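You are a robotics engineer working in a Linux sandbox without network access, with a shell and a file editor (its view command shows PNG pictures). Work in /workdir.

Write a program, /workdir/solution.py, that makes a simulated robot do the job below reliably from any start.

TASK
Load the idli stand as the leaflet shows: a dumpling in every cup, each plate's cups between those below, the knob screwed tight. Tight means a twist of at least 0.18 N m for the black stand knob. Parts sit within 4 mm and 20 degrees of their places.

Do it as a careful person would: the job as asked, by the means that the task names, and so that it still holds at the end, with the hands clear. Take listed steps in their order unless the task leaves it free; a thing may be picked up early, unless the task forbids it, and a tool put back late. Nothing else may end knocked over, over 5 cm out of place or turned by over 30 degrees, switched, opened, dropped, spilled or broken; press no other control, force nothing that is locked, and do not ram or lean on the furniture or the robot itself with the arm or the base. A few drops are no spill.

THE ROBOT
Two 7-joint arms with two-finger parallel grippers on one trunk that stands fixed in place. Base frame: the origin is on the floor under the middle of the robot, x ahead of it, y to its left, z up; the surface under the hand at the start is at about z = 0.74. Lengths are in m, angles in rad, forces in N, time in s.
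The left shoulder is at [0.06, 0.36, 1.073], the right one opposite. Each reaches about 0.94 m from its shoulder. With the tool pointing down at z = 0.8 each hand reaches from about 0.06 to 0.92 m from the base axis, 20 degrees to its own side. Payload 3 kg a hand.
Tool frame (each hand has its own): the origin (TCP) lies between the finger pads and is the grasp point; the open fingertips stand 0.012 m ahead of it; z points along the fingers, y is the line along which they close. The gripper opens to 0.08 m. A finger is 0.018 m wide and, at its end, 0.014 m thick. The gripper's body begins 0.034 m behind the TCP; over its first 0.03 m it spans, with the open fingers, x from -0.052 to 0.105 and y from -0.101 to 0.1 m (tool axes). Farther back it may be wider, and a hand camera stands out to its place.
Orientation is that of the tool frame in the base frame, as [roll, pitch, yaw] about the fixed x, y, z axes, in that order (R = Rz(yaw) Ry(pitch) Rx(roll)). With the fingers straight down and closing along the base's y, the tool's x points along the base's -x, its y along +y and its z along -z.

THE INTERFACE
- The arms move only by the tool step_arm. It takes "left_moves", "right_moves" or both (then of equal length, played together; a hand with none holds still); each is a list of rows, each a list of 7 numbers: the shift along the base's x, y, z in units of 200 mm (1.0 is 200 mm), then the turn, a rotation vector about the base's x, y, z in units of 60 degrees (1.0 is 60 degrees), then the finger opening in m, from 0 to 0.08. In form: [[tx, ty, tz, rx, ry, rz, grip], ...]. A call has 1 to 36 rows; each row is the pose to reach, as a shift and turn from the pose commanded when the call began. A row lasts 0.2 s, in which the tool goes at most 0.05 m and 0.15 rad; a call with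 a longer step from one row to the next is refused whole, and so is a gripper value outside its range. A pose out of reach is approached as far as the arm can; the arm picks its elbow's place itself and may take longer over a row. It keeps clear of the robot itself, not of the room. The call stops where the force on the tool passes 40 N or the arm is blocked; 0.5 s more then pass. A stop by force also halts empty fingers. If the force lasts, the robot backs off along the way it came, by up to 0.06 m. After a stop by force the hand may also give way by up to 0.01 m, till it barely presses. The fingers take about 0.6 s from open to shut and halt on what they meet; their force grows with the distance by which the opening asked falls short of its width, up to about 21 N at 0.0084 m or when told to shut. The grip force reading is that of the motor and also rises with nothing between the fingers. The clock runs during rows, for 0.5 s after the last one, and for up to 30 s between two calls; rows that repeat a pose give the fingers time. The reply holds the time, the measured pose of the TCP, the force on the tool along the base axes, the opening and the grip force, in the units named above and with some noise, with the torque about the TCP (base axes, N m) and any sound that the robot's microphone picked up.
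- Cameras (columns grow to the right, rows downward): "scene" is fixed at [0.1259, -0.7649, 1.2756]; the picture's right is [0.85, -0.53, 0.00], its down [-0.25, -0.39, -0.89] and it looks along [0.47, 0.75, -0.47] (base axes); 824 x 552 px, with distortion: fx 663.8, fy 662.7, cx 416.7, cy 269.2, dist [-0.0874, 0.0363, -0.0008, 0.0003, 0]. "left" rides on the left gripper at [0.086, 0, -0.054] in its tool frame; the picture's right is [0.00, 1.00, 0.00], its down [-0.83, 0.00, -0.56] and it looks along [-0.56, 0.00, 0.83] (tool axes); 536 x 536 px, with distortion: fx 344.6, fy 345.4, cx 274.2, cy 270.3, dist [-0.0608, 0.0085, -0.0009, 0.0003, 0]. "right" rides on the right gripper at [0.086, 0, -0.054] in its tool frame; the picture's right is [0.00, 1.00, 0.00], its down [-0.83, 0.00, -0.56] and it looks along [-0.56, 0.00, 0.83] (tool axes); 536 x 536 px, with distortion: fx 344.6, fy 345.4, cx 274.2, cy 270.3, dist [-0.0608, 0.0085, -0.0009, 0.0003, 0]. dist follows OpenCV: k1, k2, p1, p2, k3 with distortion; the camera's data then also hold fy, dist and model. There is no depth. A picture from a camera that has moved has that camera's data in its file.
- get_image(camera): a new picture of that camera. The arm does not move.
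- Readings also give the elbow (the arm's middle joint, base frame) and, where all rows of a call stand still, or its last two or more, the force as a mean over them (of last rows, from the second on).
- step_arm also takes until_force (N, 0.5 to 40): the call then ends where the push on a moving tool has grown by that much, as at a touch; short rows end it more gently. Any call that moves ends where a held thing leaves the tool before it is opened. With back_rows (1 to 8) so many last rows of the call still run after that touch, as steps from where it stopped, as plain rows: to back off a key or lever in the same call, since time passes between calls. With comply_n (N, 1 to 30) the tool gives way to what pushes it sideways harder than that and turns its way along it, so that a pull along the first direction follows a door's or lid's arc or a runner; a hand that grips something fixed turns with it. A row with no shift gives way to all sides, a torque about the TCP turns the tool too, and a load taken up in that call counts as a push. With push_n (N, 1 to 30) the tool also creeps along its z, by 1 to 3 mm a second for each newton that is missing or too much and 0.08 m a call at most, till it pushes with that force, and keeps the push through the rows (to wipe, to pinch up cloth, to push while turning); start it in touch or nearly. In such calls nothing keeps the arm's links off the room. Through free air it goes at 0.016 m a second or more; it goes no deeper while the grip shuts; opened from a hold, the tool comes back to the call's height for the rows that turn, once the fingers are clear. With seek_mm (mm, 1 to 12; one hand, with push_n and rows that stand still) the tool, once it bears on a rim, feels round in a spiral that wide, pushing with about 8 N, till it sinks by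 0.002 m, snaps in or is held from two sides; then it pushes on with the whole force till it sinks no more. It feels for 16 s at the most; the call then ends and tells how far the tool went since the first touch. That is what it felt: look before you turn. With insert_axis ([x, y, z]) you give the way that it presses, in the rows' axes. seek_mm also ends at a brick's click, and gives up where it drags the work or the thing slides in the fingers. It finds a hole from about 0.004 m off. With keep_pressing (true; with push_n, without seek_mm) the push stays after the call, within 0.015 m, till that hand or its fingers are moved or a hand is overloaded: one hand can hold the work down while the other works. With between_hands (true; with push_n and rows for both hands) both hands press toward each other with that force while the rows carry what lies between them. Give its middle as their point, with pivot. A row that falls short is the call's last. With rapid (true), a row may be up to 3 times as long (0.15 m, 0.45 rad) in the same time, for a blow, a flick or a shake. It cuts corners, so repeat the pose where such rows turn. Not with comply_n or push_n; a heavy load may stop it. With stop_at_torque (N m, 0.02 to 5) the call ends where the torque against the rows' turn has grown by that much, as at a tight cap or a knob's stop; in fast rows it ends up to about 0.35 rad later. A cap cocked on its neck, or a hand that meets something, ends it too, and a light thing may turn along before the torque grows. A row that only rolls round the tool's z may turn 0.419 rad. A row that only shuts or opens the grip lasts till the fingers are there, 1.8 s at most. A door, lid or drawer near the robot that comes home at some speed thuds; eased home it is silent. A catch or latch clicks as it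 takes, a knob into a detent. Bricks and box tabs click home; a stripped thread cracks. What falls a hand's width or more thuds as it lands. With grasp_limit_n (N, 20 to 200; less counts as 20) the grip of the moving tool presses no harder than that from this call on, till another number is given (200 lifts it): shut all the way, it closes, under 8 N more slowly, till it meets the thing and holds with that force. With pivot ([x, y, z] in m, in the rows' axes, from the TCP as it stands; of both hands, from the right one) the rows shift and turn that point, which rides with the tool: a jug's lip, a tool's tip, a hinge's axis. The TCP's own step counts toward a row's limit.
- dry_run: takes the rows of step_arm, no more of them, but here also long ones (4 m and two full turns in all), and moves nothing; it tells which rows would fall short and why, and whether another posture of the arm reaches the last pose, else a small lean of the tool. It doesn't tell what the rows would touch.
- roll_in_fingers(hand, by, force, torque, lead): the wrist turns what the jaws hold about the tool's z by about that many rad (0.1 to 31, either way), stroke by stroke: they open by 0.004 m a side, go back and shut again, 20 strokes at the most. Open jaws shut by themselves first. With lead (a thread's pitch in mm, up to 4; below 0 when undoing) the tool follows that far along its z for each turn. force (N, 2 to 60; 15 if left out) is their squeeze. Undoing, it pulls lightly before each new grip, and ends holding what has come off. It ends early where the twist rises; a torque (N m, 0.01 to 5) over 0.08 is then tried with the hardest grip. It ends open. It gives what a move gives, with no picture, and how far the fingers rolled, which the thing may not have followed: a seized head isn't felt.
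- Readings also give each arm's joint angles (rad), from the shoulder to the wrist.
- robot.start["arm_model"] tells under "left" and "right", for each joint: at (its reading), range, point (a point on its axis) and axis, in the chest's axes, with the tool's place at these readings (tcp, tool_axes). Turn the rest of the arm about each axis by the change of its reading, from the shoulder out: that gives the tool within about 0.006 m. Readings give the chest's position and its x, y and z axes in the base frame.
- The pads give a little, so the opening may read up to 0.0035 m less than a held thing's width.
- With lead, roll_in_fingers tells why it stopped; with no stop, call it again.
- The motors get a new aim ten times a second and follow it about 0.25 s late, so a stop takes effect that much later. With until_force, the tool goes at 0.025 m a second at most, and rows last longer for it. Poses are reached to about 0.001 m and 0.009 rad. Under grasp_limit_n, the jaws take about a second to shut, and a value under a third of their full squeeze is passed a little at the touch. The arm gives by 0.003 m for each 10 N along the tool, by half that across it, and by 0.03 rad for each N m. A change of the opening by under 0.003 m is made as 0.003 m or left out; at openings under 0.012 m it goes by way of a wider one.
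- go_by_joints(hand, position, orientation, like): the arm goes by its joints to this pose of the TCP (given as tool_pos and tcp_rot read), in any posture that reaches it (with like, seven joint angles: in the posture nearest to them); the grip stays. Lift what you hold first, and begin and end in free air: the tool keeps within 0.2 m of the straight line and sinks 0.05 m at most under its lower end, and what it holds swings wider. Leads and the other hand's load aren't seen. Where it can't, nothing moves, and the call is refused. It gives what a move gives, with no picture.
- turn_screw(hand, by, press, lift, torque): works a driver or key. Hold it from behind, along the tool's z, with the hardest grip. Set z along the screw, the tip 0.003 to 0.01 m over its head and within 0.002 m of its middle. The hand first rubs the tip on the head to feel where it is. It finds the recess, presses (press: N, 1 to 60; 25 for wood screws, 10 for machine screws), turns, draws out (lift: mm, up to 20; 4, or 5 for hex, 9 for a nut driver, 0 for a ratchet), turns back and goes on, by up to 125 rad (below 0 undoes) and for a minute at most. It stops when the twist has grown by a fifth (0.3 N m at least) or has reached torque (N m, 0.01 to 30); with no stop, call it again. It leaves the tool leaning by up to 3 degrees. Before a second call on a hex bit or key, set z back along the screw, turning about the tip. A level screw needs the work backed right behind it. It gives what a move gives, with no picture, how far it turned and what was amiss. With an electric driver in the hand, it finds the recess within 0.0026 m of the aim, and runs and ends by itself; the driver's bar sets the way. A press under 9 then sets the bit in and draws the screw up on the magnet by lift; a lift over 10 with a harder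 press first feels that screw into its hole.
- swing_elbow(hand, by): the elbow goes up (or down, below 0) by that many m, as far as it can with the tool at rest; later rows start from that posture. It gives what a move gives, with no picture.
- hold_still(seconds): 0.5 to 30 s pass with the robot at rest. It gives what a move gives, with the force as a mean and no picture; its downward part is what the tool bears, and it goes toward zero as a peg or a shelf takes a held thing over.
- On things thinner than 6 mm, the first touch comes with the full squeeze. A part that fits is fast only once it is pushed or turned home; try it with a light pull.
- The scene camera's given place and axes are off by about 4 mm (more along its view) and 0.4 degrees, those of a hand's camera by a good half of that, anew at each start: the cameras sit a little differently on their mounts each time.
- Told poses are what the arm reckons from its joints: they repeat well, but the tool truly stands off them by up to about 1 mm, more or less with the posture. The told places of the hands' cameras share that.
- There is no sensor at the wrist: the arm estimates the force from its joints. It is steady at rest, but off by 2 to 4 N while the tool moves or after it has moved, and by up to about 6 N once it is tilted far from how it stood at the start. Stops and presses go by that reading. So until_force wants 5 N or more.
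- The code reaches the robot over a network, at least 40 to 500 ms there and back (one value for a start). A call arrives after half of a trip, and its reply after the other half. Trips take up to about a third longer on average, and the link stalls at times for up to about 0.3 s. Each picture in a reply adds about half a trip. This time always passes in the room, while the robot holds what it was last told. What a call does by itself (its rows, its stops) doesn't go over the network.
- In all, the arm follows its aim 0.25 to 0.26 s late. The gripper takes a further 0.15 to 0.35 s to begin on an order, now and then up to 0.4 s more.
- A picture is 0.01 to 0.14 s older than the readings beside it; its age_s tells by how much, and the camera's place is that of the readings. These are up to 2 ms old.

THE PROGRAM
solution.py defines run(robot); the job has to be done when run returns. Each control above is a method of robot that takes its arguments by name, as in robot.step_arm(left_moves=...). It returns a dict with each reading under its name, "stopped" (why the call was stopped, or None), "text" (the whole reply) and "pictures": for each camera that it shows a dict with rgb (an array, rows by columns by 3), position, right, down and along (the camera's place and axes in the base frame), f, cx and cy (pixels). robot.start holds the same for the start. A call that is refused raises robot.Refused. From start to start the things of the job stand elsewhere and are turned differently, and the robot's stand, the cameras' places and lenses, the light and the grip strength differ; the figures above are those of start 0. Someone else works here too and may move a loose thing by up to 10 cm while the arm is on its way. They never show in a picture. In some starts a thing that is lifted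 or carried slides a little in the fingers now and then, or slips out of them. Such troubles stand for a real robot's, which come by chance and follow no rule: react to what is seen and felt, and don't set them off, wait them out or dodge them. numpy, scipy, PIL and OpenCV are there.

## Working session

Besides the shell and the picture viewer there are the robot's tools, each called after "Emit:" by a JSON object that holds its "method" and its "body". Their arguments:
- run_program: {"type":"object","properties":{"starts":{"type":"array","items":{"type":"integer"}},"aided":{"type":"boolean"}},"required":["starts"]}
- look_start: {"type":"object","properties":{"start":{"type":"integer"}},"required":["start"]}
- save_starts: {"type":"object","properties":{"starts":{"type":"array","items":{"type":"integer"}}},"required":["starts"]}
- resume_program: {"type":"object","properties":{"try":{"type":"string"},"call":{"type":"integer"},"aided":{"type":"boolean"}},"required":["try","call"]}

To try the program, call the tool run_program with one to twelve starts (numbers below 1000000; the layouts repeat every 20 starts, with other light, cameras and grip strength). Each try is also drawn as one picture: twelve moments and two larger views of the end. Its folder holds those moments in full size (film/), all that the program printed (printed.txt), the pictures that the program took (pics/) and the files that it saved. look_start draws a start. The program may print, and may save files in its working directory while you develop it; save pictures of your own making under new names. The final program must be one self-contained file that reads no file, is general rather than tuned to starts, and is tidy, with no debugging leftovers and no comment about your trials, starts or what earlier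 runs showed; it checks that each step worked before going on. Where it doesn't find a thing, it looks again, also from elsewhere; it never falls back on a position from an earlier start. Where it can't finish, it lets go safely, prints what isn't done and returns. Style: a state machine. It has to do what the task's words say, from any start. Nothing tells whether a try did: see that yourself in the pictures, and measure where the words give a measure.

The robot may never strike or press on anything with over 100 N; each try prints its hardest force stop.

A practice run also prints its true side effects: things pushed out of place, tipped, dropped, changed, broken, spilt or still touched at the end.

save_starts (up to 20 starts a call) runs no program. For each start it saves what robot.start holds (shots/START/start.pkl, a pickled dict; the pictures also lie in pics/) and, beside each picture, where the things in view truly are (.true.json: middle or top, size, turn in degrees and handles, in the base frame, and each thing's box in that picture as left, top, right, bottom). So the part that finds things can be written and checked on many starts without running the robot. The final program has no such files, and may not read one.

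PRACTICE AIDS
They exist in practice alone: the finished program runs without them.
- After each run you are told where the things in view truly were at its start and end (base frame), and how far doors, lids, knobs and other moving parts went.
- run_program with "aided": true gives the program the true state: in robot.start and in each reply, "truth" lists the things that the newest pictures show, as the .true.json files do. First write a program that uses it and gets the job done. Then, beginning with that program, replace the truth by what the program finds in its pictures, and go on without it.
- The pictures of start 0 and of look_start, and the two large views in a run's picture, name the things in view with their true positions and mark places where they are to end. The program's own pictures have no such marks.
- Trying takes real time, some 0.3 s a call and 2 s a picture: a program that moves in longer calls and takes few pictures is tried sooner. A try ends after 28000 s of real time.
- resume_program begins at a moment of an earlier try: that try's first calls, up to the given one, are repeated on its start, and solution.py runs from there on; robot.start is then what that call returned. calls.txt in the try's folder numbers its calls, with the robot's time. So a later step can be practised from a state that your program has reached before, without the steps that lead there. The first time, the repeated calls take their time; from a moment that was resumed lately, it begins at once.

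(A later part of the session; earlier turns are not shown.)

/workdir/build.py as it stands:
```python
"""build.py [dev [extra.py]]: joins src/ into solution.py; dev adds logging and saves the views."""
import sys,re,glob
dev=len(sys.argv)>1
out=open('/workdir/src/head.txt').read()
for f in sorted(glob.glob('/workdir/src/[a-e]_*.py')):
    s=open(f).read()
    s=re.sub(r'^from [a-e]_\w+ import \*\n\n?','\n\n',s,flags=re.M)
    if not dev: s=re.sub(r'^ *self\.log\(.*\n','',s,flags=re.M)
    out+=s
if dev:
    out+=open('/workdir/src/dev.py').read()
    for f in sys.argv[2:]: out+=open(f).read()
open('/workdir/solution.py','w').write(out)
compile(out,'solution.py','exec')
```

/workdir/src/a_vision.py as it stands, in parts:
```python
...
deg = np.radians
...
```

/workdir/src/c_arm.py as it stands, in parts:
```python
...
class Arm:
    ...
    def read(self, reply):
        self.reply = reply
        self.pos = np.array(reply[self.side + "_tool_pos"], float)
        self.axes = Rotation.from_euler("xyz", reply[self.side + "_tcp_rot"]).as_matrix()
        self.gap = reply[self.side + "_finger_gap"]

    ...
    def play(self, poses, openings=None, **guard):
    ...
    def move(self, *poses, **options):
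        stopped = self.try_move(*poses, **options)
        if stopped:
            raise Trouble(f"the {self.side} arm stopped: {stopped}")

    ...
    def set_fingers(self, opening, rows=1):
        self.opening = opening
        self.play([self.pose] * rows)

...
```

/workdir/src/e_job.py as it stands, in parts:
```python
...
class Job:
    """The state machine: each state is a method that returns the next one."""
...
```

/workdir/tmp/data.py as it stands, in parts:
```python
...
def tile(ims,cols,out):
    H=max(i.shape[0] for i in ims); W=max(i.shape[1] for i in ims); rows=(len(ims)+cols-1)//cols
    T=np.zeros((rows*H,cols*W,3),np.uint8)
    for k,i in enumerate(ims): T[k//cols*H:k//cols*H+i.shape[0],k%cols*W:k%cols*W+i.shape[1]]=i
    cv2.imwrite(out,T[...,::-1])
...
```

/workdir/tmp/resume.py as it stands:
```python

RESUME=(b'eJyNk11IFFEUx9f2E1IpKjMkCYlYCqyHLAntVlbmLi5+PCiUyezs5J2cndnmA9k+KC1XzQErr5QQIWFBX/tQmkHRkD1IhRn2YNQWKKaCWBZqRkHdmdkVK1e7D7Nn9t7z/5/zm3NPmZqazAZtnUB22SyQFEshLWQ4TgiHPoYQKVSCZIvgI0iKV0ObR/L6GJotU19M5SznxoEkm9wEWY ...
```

```bash
cd /workdir; cat runs/$(ls runs | tail -1)/log.txt | cut -c1-700
```

```text
 461   ! exp step_arm stopped in row 3 (right hand): the force on the tool changed by as much as was asked; the commanded pose now lies on the row's line, as far along as the tool got []
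 462   ! exp step_arm stopped in row 2 (right hand): the force on the tool changed by as much as was asked; the commanded pose now lies on the row's line, as far along as the tool got []
 462 poke [0.438 0.165 3.4] [-0.124 -0.581 -3.1] stopped in row 2 (right hand): the force on the tool changed by as much as was asked; the commanded pose now lies on the row's line, as far along as the tool got [0.1, -2.3, -0.2]
 463 [] ['idli stand', 'idli plate', 'rice dumpling', 'rice dumpling', 'rice dumpling', 'idli plate', 'rice dumpling', 'rice dumpling', 'rice dumpling', 'idli plate', 'rice dumpling', 'rice dumpling', 'rice dumpling', 'idli plate', 'rice dumpling', 'rice dumpling']
 463    truth ('stand', [0.54, 0.06, 0.826], -84.0) ('plate', [0.54, 0.06, 0.89], -31.0)
 464 t: 836.8 | tool_pos: [0.5397, 0.0603, 0.9354] | tcp_rot: [-3.14, 0.002, -2.167] | contact_force: [-0.4, -1.3, 1.1] | moment: [0.34, -0.08, -0.2] | finger_gap: 0.0508 | gripper_force: 0.1 | fingers rolled: 6.004 | strokes: 4
 465    truth ('stand', [0.54, 0.061, 0.826], -84.0) ('plate', [0.54, 0.06, 0.89], -31.0)
 466 t: 865.6 | tool_pos: [0.5394, 0.0599, 0.9348] | tcp_rot: [-3.128, -0.002, -1.885] | contact_force: [1.0, 0.2, 2.2] | moment: [0.36, 0.3, -0.1] | finger_gap: 0.0508 | gripper_force: 0.0 | fingers rolled: 6.004 | strokes: 4
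 467    truth ('stand', [0.54, 0.061, 0.826], -85.0) ('plate', [0.54, 0.06, 0.89], -31.0)
 468 t: 905.1 | tool_pos: [0.54, 0.0607, 0.934] | tcp_rot: [-3.133, -0.009, -1.58] | contact_force: [-1.1, 1.1, 1.0] | moment: [0.22, -0.25, -0.15] | finger_gap: 0.0508 | gripper_force: 0.1 | fingers rolled: 6.004 | strokes: 5
 469    truth ('stand', [0.54, 0.061, 0.826], -85.0) ('plate', [0.54, 0.06, 0.89], -31.0)
 470 t: 943.9 | tool_pos: [0.5401, 0.0607, 0.9334] | tcp_rot: [-3.131, -0.01, -1.285] | contact_force: [1.0, -1.3, 2.2] | moment: [0.43, 0.06, -0.04] | finger_gap: 0.0508 | gripper_force: 0.1 | fingers rolled: 6.004 | strokes: 6
 471    truth ('stand', [0.54, 0.061, 0.826], -85.0) ('plate', [0.54, 0.06, 0.89], -32.0)
 472 t: 963.6 | tool_pos: [0.5402, 0.0604, 0.9325] | tcp_rot: [3.141, 0.012, 2.136] | contact_force: [1.2, -1.0, 1.2] | moment: [0.38, 0.32, -0.19] | finger_gap: 0.0508 | gripper_force: 0.2 | fingers rolled: 6.004 | strokes: 3
 473    truth ('stand', [0.54, 0.06, 0.826], -85.0) ('plate', [0.54, 0.06, 0.89], -32.0)
 474 t: 992.0 | tool_pos: [0.5407, 0.06, 0.9312] | tcp_rot: [-3.129, 0.009, 2.415] | contact_force: [0.3, 0.1, 1.6] | moment: [0.15, 0.21, -0.12] | finger_gap: 0.0508 | gripper_force: 0.2 | fingers rolled: 6.004 | strokes: 3
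 475    truth ('stand', [0.541, 0.06, 0.826], -85.0) ('plate', [0.54, 0.06, 0.89], -32.0)
 476   ! exp roll_in_fingers the twist at the wrist rose to the torque asked for []
 476 t: 1017.4 | tool_pos: [0.5403, 0.0601, 0.9308] | tcp_rot: [3.134, -0.019, -1.318] | contact_force: [-0.5, -0.2, 0.9] | moment: [0.38, 0.01, -0.28] | finger_gap: 0.0508 | gripper_force: 0.1 | fingers rolled: 1.501 | strokes: 3 | stopped: the twist at the wrist rose to the torque asked for
 477    truth ('stand', [0.541, 0.06, 0.826], -85.0) ('plate', [0.54, 0.059, 0.89], -32.0)
 478   ! exp roll_in_fingers the twist at the wrist rose to the torque asked for []
 478 t: 1029.2 | tool_pos: [0.5403, 0.0601, 0.9308] | tcp_rot: [3.135, -0.019, -1.31] | contact_force: [1.0, -0.8, -0.9] | moment: [0.33, 0.06, -0.21] | finger_gap: 0.0508 | gripper_force: 0.2 | fingers rolled: 0.0 | strokes: 2 | stopped: the twist at the wrist rose to the torque asked for
 479    truth ('stand', [0.541, 0.06, 0.826], -85.0) ('plate', [0.54, 0.059, 0.89], -32.0)
 480 [] ['idli stand', 'idli plate', 'rice dumpling', 'rice dumpling', 'rice dumpling', 'idli plate', 'rice dumpling', 'rice dumpling', 'rice dumpling', 'idli plate', 'rice dumpling', 'rice dumpling', 'rice dumpling', 'idli plate', 'rice dumpling', 'rice dumpling']
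 480    truth ('stand', [0.541, 0.06, 0.826], -85.0) ('plate', [0.54, 0.059, 0.89], -32.0)
cpu 0
```

```bash
cd /workdir; cat > tmp/x1.py <<'E'
def exp(self):
    load,arm,scene=self.load,self.arm,self.scene; R=self.robot
    arm.read(R.hold_still(seconds=0.5)); arm.aim=arm.pos,arm.axes; arm.opening=0.05
    def s(): r=arm.reply; return f"{np.degrees(np.arctan2(-arm.axes[0,1],arm.axes[1,1])):.1f}:{r['right_moment'][2]:.2f}{'!' if r['stopped'] else ''}"
    def truth():
        T=R.get_image(camera=arm.side).get('truth',[])
        self.log('   truth',*[(t['name'][-5:],t['centre'],t.get('turn',t.get('yaw_deg',t.get('yaw')))) for t in T if 'knob' in t['name'] or 'stand' in t['name'] or ('plate' in t['name'] and t['centre'][2]>0.88)],arm.pos*1e3,arm.reply['right_contact_force'],arm.gap)
    def turn(a,n=1,**k):
        p=arm.pose; arm.play([p+[0,0,0,a*(i+1)/n,0] for i in range(n)],**k); return s()
    p=arm.pose; p[4]=0; p[3]=deg(60); p[2]=0.9300; arm.move(p)
    self.log('free',*[turn(-0.03) for k in range(8)],'back',*[turn(0.03) for k in range(4)],'on',*[turn(-0.03) for k in range(4)])
    arm.set_fingers(0.0); arm.set_fingers(0.0,2); self.log('shut',s()); truth()
    for j in range(3): self.log('nopush',*[turn(-0.03) for k in range(5)]); truth()
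    self.log('back',*[turn(0.01) for k in range(3)]); truth()
    arm.play([arm.pose]*10,push_n=15); self.log(s(),arm.reply['text'][-300:]); arm.aim=arm.pos,arm.axes; truth()
    for j in range(3):
        o=[]
        for k in range(5): o.append(turn(-0.03,2,push_n=15)); arm.aim=np.r_[arm.aim[0][:2],arm.pos[2]],arm.aim[1]
        self.log('push',*o); truth()
    arm.set_fingers(0.05,3); self.log('open',s(),*[turn(-0.03) for k in range(3)]); truth()
Job.exp=exp
E
python build.py dev tmp/x1.py tmp/resume.py
```

```text
(no output)
```

Emit:
{"method": "resume_program", "body": {"try": "021_start0", "call": 476, "aided": true}}

```text
start 0: the program ran to its end; ended at 1075 s after 68 calls; force stops 0; side effects: dumpling is still touched; picture: runs/022_start0/film.png
truly, at the start (base frame, m): idli stand middle [0.54, 0.061, 0.826], turned -84.0 degrees; idli plate middle [0.47, 0.426, 0.756], turned -90.0 degrees; rice dumpling middle [0.522, 0.299, 0.761], turned -90.0 degrees; rice dumpling middle [0.597, 0.299, 0.761], turned -40.0 degrees; rice dumpling middle [0.672, 0.299, 0.761], turned 10.0 degrees; steel spacer middle [0.432, 0.297, 0.754], turned -90.0 degrees; idli plate middle [0.47, -0.286, 0.756], turned -75.0 degrees; rice dumpling middle [0.522, -0.159, 0.761], turned -70.0 degrees; rice dumpling middle [0.597, -0.159, 0.761], turned -20.0 degrees; rice dumpling middle [0.672, -0.159, 0.761], turned 30.0 degrees; steel spacer middle [0.432, -0.157, 0.754], turned -90.0 degrees; idli plate middle [0.644, 0.426, 0.756], turned -60.0 degrees; rice dumpling middle [0.522, 0.229, 0.761], turned -50.0 degrees; rice dumpling middle [0.597, 0.229, 0.761], turned 0.0 degrees; rice dumpling middle [0.672, 0.229, 0.761], turned 50.0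 degrees; steel spacer middle [0.437, 0.146, 0.75], turned 112.0 degrees
truly, at the end (base frame, m): idli stand middle [0.541, 0.061, 0.826], turned -88.0 degrees; idli plate middle [0.54, 0.061, 0.77], turned -94.0 degrees; rice dumpling middle [0.582, 0.053, 0.857], turned -120.0 degrees; rice dumpling middle [0.51, 0.028, 0.857], turned -140.0 degrees; rice dumpling middle [0.527, 0.103, 0.857], turned 90.0 degrees; idli plate middle [0.541, 0.061, 0.81], turned -36.0 degrees; rice dumpling middle [0.568, 0.096, 0.896], turned -63.0 degrees; rice dumpling middle [0.498, 0.067, 0.897], turned -5.0 degrees; rice dumpling middle [0.557, 0.022, 0.897], turned 94.0 degrees; idli plate middle [0.54, 0.061, 0.85], turned -103.0 degrees; rice dumpling middle [0.583, 0.057, 0.777], turned -54.0 degrees; rice dumpling middle [0.516, 0.024, 0.777], turned -49.0 degrees; rice dumpling middle [0.521, 0.1, 0.777], turned -94.0 degrees; idli plate middle [0.54, 0.061, 0.89], turned -37.0 degrees; rice dumpling middle [0.566, 0.096, 0.817], turned 110.0 degrees; rice dumpling middle [0.559, 0.021, 0.817], turned 25.0 degrees
```

```bash
cd /workdir; cat runs/$(ls runs | tail -1)/log.txt | cut -c1-700
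```

```text
 475 free 58.0:-0.18 56.5:-0.11 55.1:-0.23 53.2:-0.11 51.4:-0.19 49.7:-0.24 47.8:-0.12 46.3:-0.12 back 47.9:-0.22 49.7:-0.07 51.2:-0.09 53.1:-0.22 on 51.6:-0.04 49.8:0.00 48.1:-0.08 46.4:-0.01
 477 shut 46.0:0.00
 478    truth ('stand', [0.541, 0.06, 0.826], -85.0) ('plate', [0.54, 0.059, 0.89], -32.0) [541 60.1 930] [2.9, -0.3, 1.0] 0.0328
 483 nopush 44.6:-0.04 43.2:-0.06 41.1:-0.19 39.7:-0.23 37.9:-0.03
 484    truth ('stand', [0.541, 0.06, 0.826], -85.0) ('plate', [0.54, 0.059, 0.89], -33.0) [541 60.1 930] [0.9, -1.6, -0.1] 0.0328
 489 nopush 36.3:0.00 34.4:-0.12 32.6:-0.04 31.2:0.08 29.2:-0.09
 490    truth ('stand', [0.541, 0.06, 0.826], -85.0) ('plate', [0.54, 0.059, 0.89], -33.0) [541 60 930] [-0.4, -0.2, -0.6] 0.0328
 495 nopush 27.5:-0.01 25.8:0.01 24.2:-0.01 22.5:0.06 20.6:0.01
 496    truth ('stand', [0.54, 0.06, 0.826], -87.0) ('plate', [0.54, 0.06, 0.89], -35.0) [541 60.1 930] [1.6, -1.5, 0.3] 0.0328
 499 back 20.7:-0.28 21.0:-0.29 21.8:-0.21
 500    truth ('stand', [0.54, 0.06, 0.826], -87.0) ('plate', [0.54, 0.06, 0.89], -35.0) [541 60.1 930] [-0.1, -1.1, 3.2] 0.0328
 501 22.1:-0.08 rce: 20.6
right_joint angles: [0.515, 0.44, 0.222, 1.854, -0.122, 0.862, 0.41]
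right_elbow: [0.232, -0.242, 1.3252]
right joints allow a turn about the tool's z of: [1.745, -4.538]
chest position: [-0.0003, 0.0001, 1.0729]
chest axes: [[1.0, 0.0, 0.0003], [0.0, 1.0, 0.0001], [-0.0003, -0.0001, 1.0]]
 502    truth ('stand', [0.541, 0.06, 0.826], -87.0) ('plate', [0.541, 0.06, 0.89], -35.0) [541 60.3 930] [-3.2, -4.4, 14.5] 0.0328
 507 push 20.8:0.16 19.2:0.13 17.5:0.07 15.6:0.17 14.0:0.04
 508    truth ('stand', [0.541, 0.06, 0.826], -87.0) ('plate', [0.541, 0.06, 0.89], -35.0) [541 60.7 929] [-2.2, -5.2, 15.4] 0.0328
 513 push 12.4:-0.06 10.5:0.04 8.9:0.16 7.1:0.13 5.7:0.05
 514    truth ('stand', [0.541, 0.061, 0.826], -88.0) ('plate', [0.541, 0.06, 0.89], -36.0) [542 60.9 929] [-1.4, -4.4, 14.2] 0.0328
 519 push 3.9:0.03 2.1:0.06 0.3:0.18 -1.4:0.19 -3.1:-0.01
 520    truth ('stand', [0.541, 0.061, 0.826], -88.0) ('plate', [0.54, 0.061, 0.89], -37.0) [542 61.2 928] [0.5, -4.4, 16.8] 0.0328
 524 open -3.2:-0.30 -5.3:-0.11 -6.9:-0.08 -9.1:-0.22
 525    truth ('stand', [0.541, 0.061, 0.826], -88.0) ('plate', [0.54, 0.061, 0.89], -37.0) [540 60 919] [-0.5, -1.2, -1.6] 0.0499
cpu 0
```

```bash
cd /workdir/tmp; python - <<'E'
from data import *
fs=sorted(glob.glob('/workdir/runs/022_start0/pics/*_right.png'),key=lambda f:int(f.split('/')[-1].split('_')[0]))[-10:]
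ims=[]
for f in fs:
    im=cv2.imread(f)[280:480,170:380,::-1].astype(float); im=(255*(im/255)**0.5).astype(np.uint8); ims.append(cv2.resize(im,None,fx=1.9,fy=1.9,interpolation=cv2.INTER_CUBIC))
tile(ims,5,'m.png'); print(fs[0])
E
```

```text
/workdir/runs/022_start0/pics/555_right.png
```

View /workdir/tmp/m.png

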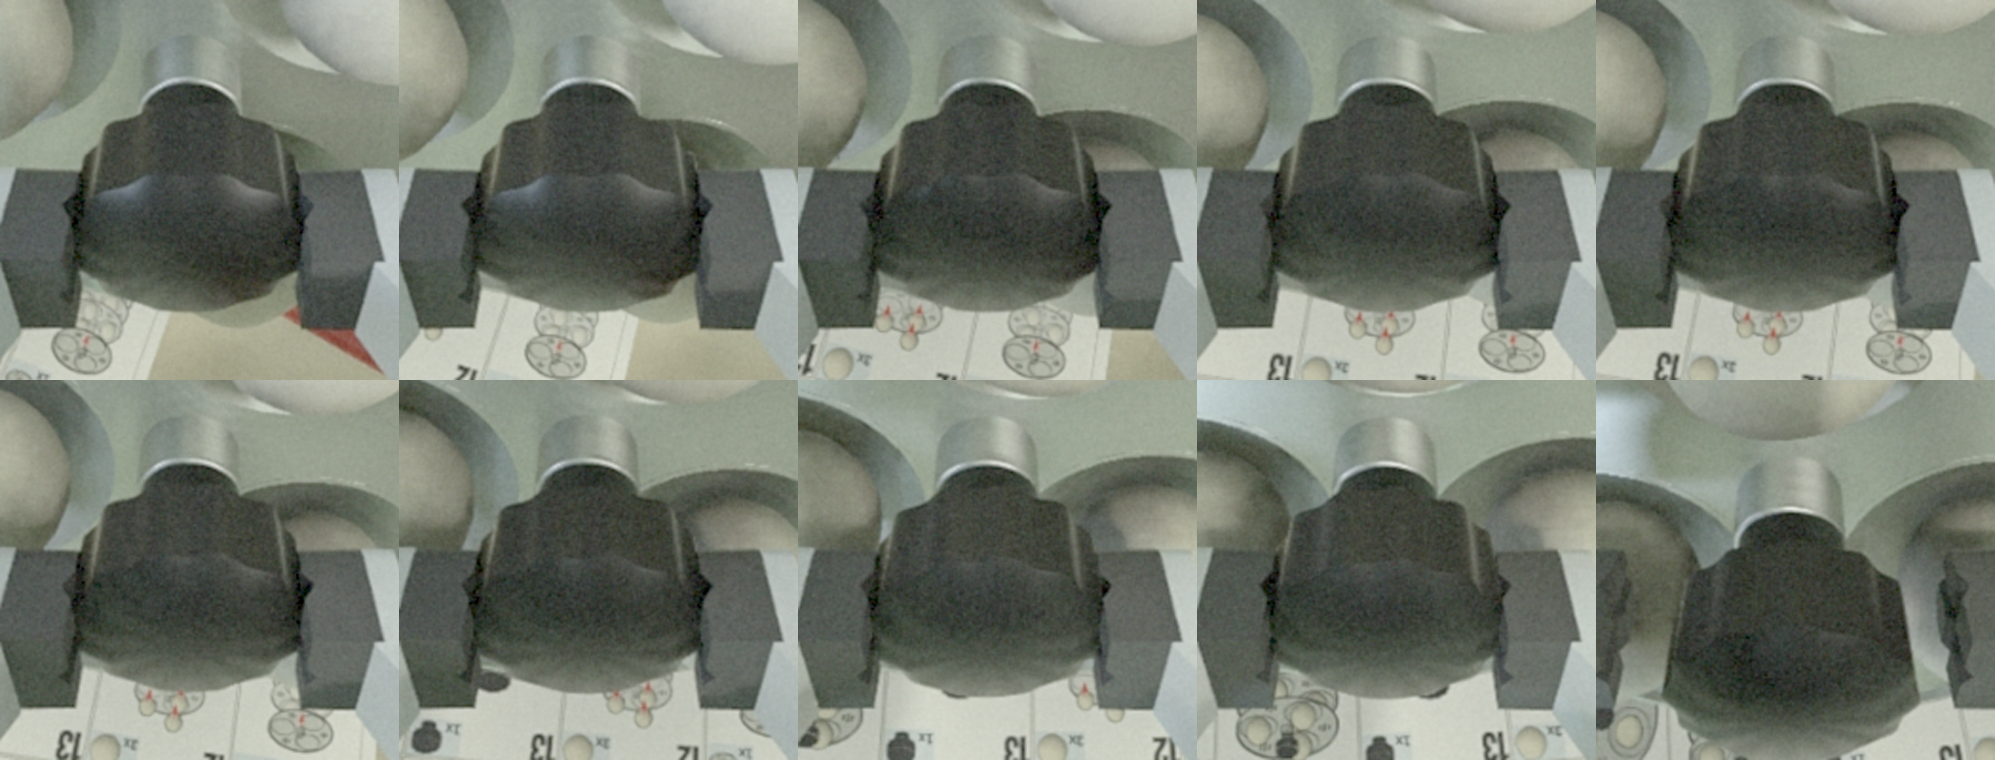

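```bash
cd /workdir && ls && wc -l src/* && cat src/head.txt && cat src/a_vision.py
```

```text
build.py
pics
runs
shots
solution.py
src
start0
tmp
  209 src/a_vision.py
  164 src/b_things.py
  185 src/c_arm.py
  128 src/d_scene.py
   66 src/dev.py
  449 src/e_job.py
    1 src/head.txt
 1202 total
"""Loads the idli stand: four plates with three dumplings each, spacers between them, the knob on top."""
import cv2
import numpy as np
from scipy.optimize import least_squares
from scipy.spatial.transform import Rotation

deg = np.radians
UP = np.array([0.0, 0.0, 1.0])


def unit(v):
    return v / np.linalg.norm(v, axis=-1, keepdims=True)


def wrap(angle, period=2 * np.pi):
    return (angle + period / 2) % period - period / 2


def heading(angle):
    return np.stack([np.cos(angle), np.sin(angle), np.zeros_like(angle)], -1)


def apart(a, b):
    """Horizontal distance."""
    return np.linalg.norm(np.asarray(a)[..., :2] - np.asarray(b)[..., :2], axis=-1)


def upright(x, y, z, yaw=0.0):
    return np.array([x, y, z, yaw, 0.0, 0.0])


def arc(radius, z, count, middle=(0.0, 0.0, 0.0), span=(0.0, 360.0)):
    """Points on a level circle, each with its tangent."""
    angle = deg(span[0] + (span[1] - span[0]) * (np.arange(count) + 0.5) / count)
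    return np.hstack([middle + radius * heading(angle) + z * UP, heading(angle + np.pi / 2)])


def flanks(radius, low, high, count):
    """The two sides of an upright cylinder that is seen from the x axis."""
    return np.array([[0, y, z, 0, 0, 1] for y in (-radius, radius) for z in np.linspace(low, high, count)])


class Outline:
    """Edges of a thing about its origin.

    A pose is (x, y, z, yaw, tilt about x, tilt about y). An "upright" outline
    turns its x axis to the camera, a "round" one its z axis, about a point
    that lies higher than the origin by lift.
    """

    def __init__(self, *parts, facing=None, lift=0.0):
        self.points, self.tangents = np.hsplit(np.vstack(parts), 2)
        self.facing, self.lift = facing, lift

    def placed(self, poses, eye):
        poses = np.atleast_2d(poses)
        origins = poses[:, :3] + self.lift * UP
        sight = unit(eye - origins)
        if self.facing:
            side = unit(np.cross(UP, sight) + 1e-9)
            top = sight if self.facing == "round" else np.broadcast_to(UP, sight.shape)
            axes = np.stack([np.cross(side, top), side, top], 1)
        else:
            axes = Rotation.from_euler("zxy", poses[:, 3:]).as_matrix().transpose(0, 2, 1)
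        return origins[:, None] + self.points @ axes, self.tangents @ axes


def finger_blocks(gap):
    """Corners of the fingers' tips and roots in the tool frame."""
    tip = (0.010, ((-0.001, 0.014), (0.016, 0.014), (-0.001, -0.011), (0.018, -0.011)))
    root = (0.012, ((0.002, -0.004), (0.017, 0.0), (0.016, -0.036), (0.036, -0.032)))
    return [np.array([(x, sign * (gap / 2 + y), z) for x in (-half, half) for y, z in section])
            for sign in (-1, 1) for half, section in (tip, root)]


class View:
    """A hand camera's picture with the camera's place."""

    def __init__(self, picture, tool, tool_axes, gap, mount):
        self.picture = picture
        self.rgb = cv2.GaussianBlur(picture["rgb"].astype(np.float32), (0, 0), 0.7)
        self.lens = np.array([[picture["f"], 0, picture["cx"]], [0, picture["fy"], picture["cy"]], [0, 0, 1]])
        self.dist = np.array(picture["dist"], float)
        self.brightness = np.median(self.rgb[::4, ::4])
        self.remount(mount)
        light = cv2.GaussianBlur(self.rgb, (0, 0), 8).mean(2, keepdims=True) + 25
        dx, dy = (cv2.Scharr(self.rgb, cv2.CV_32F, *order) / 32 / light for order in ((1, 0), (0, 1)))
        self.edges = np.dstack([(dx * dx).mean(2), (dx * dy).mean(2), (dy * dy).mean(2), np.ones_like(light)])
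        self.grain = 3 * np.median(self.edges[..., 0] + self.edges[..., 2]) + 1e-5
        for block in finger_blocks(gap):
            self.hide(tool + block @ tool_axes.T)

    def remount(self, mount):
        """Corrects the camera's told place by a shift and a turn in its own axes."""
        told = Rotation.from_matrix([self.picture[key] for key in ("right", "down", "along")]).as_matrix()
        self.eye = np.array(self.picture["position"]) + mount[:3] @ told
        self.axes = Rotation.from_rotvec(mount[3:]).as_matrix() @ told

    def hide(self, points):
        """Leaves out what lies behind the hull of these points."""
        cv2.fillConvexPoly(self.edges, cv2.convexHull(self.project(points).astype(np.int32)), (0, 0, 0, 0))

    def project(self, points):
        x, y, z = np.moveaxis((points - self.eye) @ self.axes.T, -1, 0)
        z = np.maximum(z, 1e-3)
        x, y = np.clip(x / z, -2, 2), np.clip(y / z, -2, 2)
        k1, k2, p1, p2, k3 = self.dist
        r2 = x * x + y * y
        scale = 1 + r2 * (k1 + r2 * (k2 + r2 * k3))
        u = x * scale + 2 * p1 * x * y + p2 * (r2 + 2 * x * x)
        v = y * scale + 2 * p2 * x * y + p1 * (r2 + 2 * y * y)
        return np.stack([u * self.lens[0, 0] + self.lens[0, 2], v * self.lens[1, 1] + self.lens[1, 2]], -1)

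    def pixels_per_mm(self, pose):
        return self.lens[0, 0] / np.linalg.norm(self.eye - pose[:3]) / 1000

    def on_level(self, pixels, z):
        flat = cv2.undistortPoints(pixels.reshape(-1, 1, 2).astype(float), self.lens, self.dist)[:, 0]
        rays = np.c_[flat, np.ones(len(flat))] @ self.axes
        return self.eye + rays * ((z - self.eye[2]) / np.minimum(rays[:, 2:], -0.05))

    @staticmethod
    def sample(image, pixels):
        pixels = pixels.astype(np.float32)
        rows = pixels.reshape(len(pixels), -1, 2)
        parts = [cv2.remap(image, rows[k:k + 30000], None, cv2.INTER_LINEAR) for k in range(0, len(rows), 30000)]
        return np.concatenate(parts).reshape(pixels.shape[:-1] + image.shape[2:])

    def shows(self, points):
        return self.sample(self.edges, self.project(points))[..., 3] > 0.99

    def colours(self, points):
        """The colours at those of the points that are in plain sight."""
        return self.sample(self.rgb, self.project(points))[self.shows(points)]

    def trace(self, outline, poses):
        """Where the outline falls in the picture, and its normals there."""
        points, tangents = outline.placed(poses, self.eye)
        pixels = self.project(points)
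        along = unit(self.project(points + 1e-4 * tangents) - pixels + 1e-9)
        return pixels, along[..., ::-1] * (-1, 1)

    def edge_across(self, pixels, normals):
        """The squared contrast across the normals, that in all ways, and visibility."""
        xx, xy, yy, seen = np.moveaxis(self.sample(self.edges, pixels), -1, 0)
        nx, ny = np.moveaxis(normals, -1, 0)
        return xx * nx * nx + 2 * xy * nx * ny + yy * ny * ny, xx + yy, seen

    def match(self, outline, poses, slack=0.0):
        """How well the picture's edges follow the outline, give or take slack pixels; 1 is best."""
        poses, scores = np.atleast_2d(poses), []
        for chunk in np.array_split(poses, 1 + len(poses) * len(outline.points) // 200000):
            pixels, normals = self.trace(outline, chunk)
            agreement = -1.0
            for shift in {-slack, 0.0, slack}:
                across, total, seen = self.edge_across(pixels + shift * normals, normals)
                agreement = np.maximum(agreement, (2 * across - total) / (total + self.grain))
            scores.append(np.sum(agreement * seen, 1) / np.maximum(seen.sum(1), 0.6 * seen.shape[1]))
        return np.concatenate(scores)

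    def search(self, outline, z, least, most):
        """The best poses of an outline on a level, over the whole picture."""
        grid = np.stack(np.meshgrid(*(np.arange(0, n, 2) for n in self.rgb.shape[1::-1])), -1)
        poses = np.tile(upright(0, 0, z), (grid.size // 2, 1))
        poses[:, :2] = self.on_level(grid, z + outline.lift + outline.points[:, 2].mean())[:, :2]
        scores = self.match(outline, poses).astype(np.float32).reshape(grid.shape[:2])
        peaks = np.flatnonzero((scores >= cv2.dilate(scores, np.ones((7, 7)))) & (scores > least))
        return poses[peaks[np.argsort(-scores.flat[peaks])][:most]]

    def snap(self, outline, pose, reach):
        """The edge nearest to each point of the outline: pixel, normal and weight."""
        pixels, normals = (a[0] for a in self.trace(outline, pose))
        steps = np.linspace(-reach, reach, 25)
        across, total, seen = self.edge_across(pixels[:, None] + steps[:, None] * normals[:, None], normals[:, None])
        height = np.sqrt(np.maximum(across, 0)) * (1 - 0.3 * (steps / reach) ** 2)
        best, rows = height.argmax(1), np.arange(len(pixels))
        near = np.maximum(height - 0.7 * height.max(1, keepdims=True), 0) * (abs(steps - steps[best, None]) < 1.3)
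        offset = (near * steps).sum(1) / (near.sum(1) + 1e-9)
        weight = np.maximum(2 * across - total, 0)[rows, best] / (total[rows, best] + 2 * self.grain)
        weight *= (best > 0) & (best < len(steps) - 1) & (seen.min(1) > 0.99)
        return pixels + offset[:, None] * normals, normals, weight

    def misfit(self, outline, pose, snapped):
        pixels, normals, weight = snapped
        return ((self.project(outline.placed(pose, self.eye)[0][0]) - pixels) * normals).sum(1) * weight


def lattice(pose, **spans):
    """Poses round a pose; a span is (how far, step)."""
    names = ("x", "y", "z", "yaw", "tilt_x", "tilt_y")
    steps = [np.arange(-spans[n][0], spans[n][0] + 1e-9, spans[n][1]) if n in spans else [0.0] for n in names]
    return pose + np.stack(np.meshgrid(*steps), -1).reshape(-1, 6)


def best_of(views, outline, poses):
    return poses[np.argmax(sum(view.match(outline, poses) for view in views))]


def refine(views, outline, pose, free):
    """Draws the outline onto the edges of the pictures by the free parts of its pose."""
    pose = np.array(pose, float)
    for reach in (3.0, 2.0, 1.5):
        snapped, start = [view.snap(outline, pose, reach) for view in views], pose.copy()

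        def misfit(change):
            pose[free] = start[free] + change * 1e-3
            return np.concatenate([v.misfit(outline, pose, s) for v, s in zip(views, snapped)] + [0.02 * change])

        misfit(least_squares(misfit, np.zeros(len(free)), loss="soft_l1", f_scale=0.3).x)
    return pose
```

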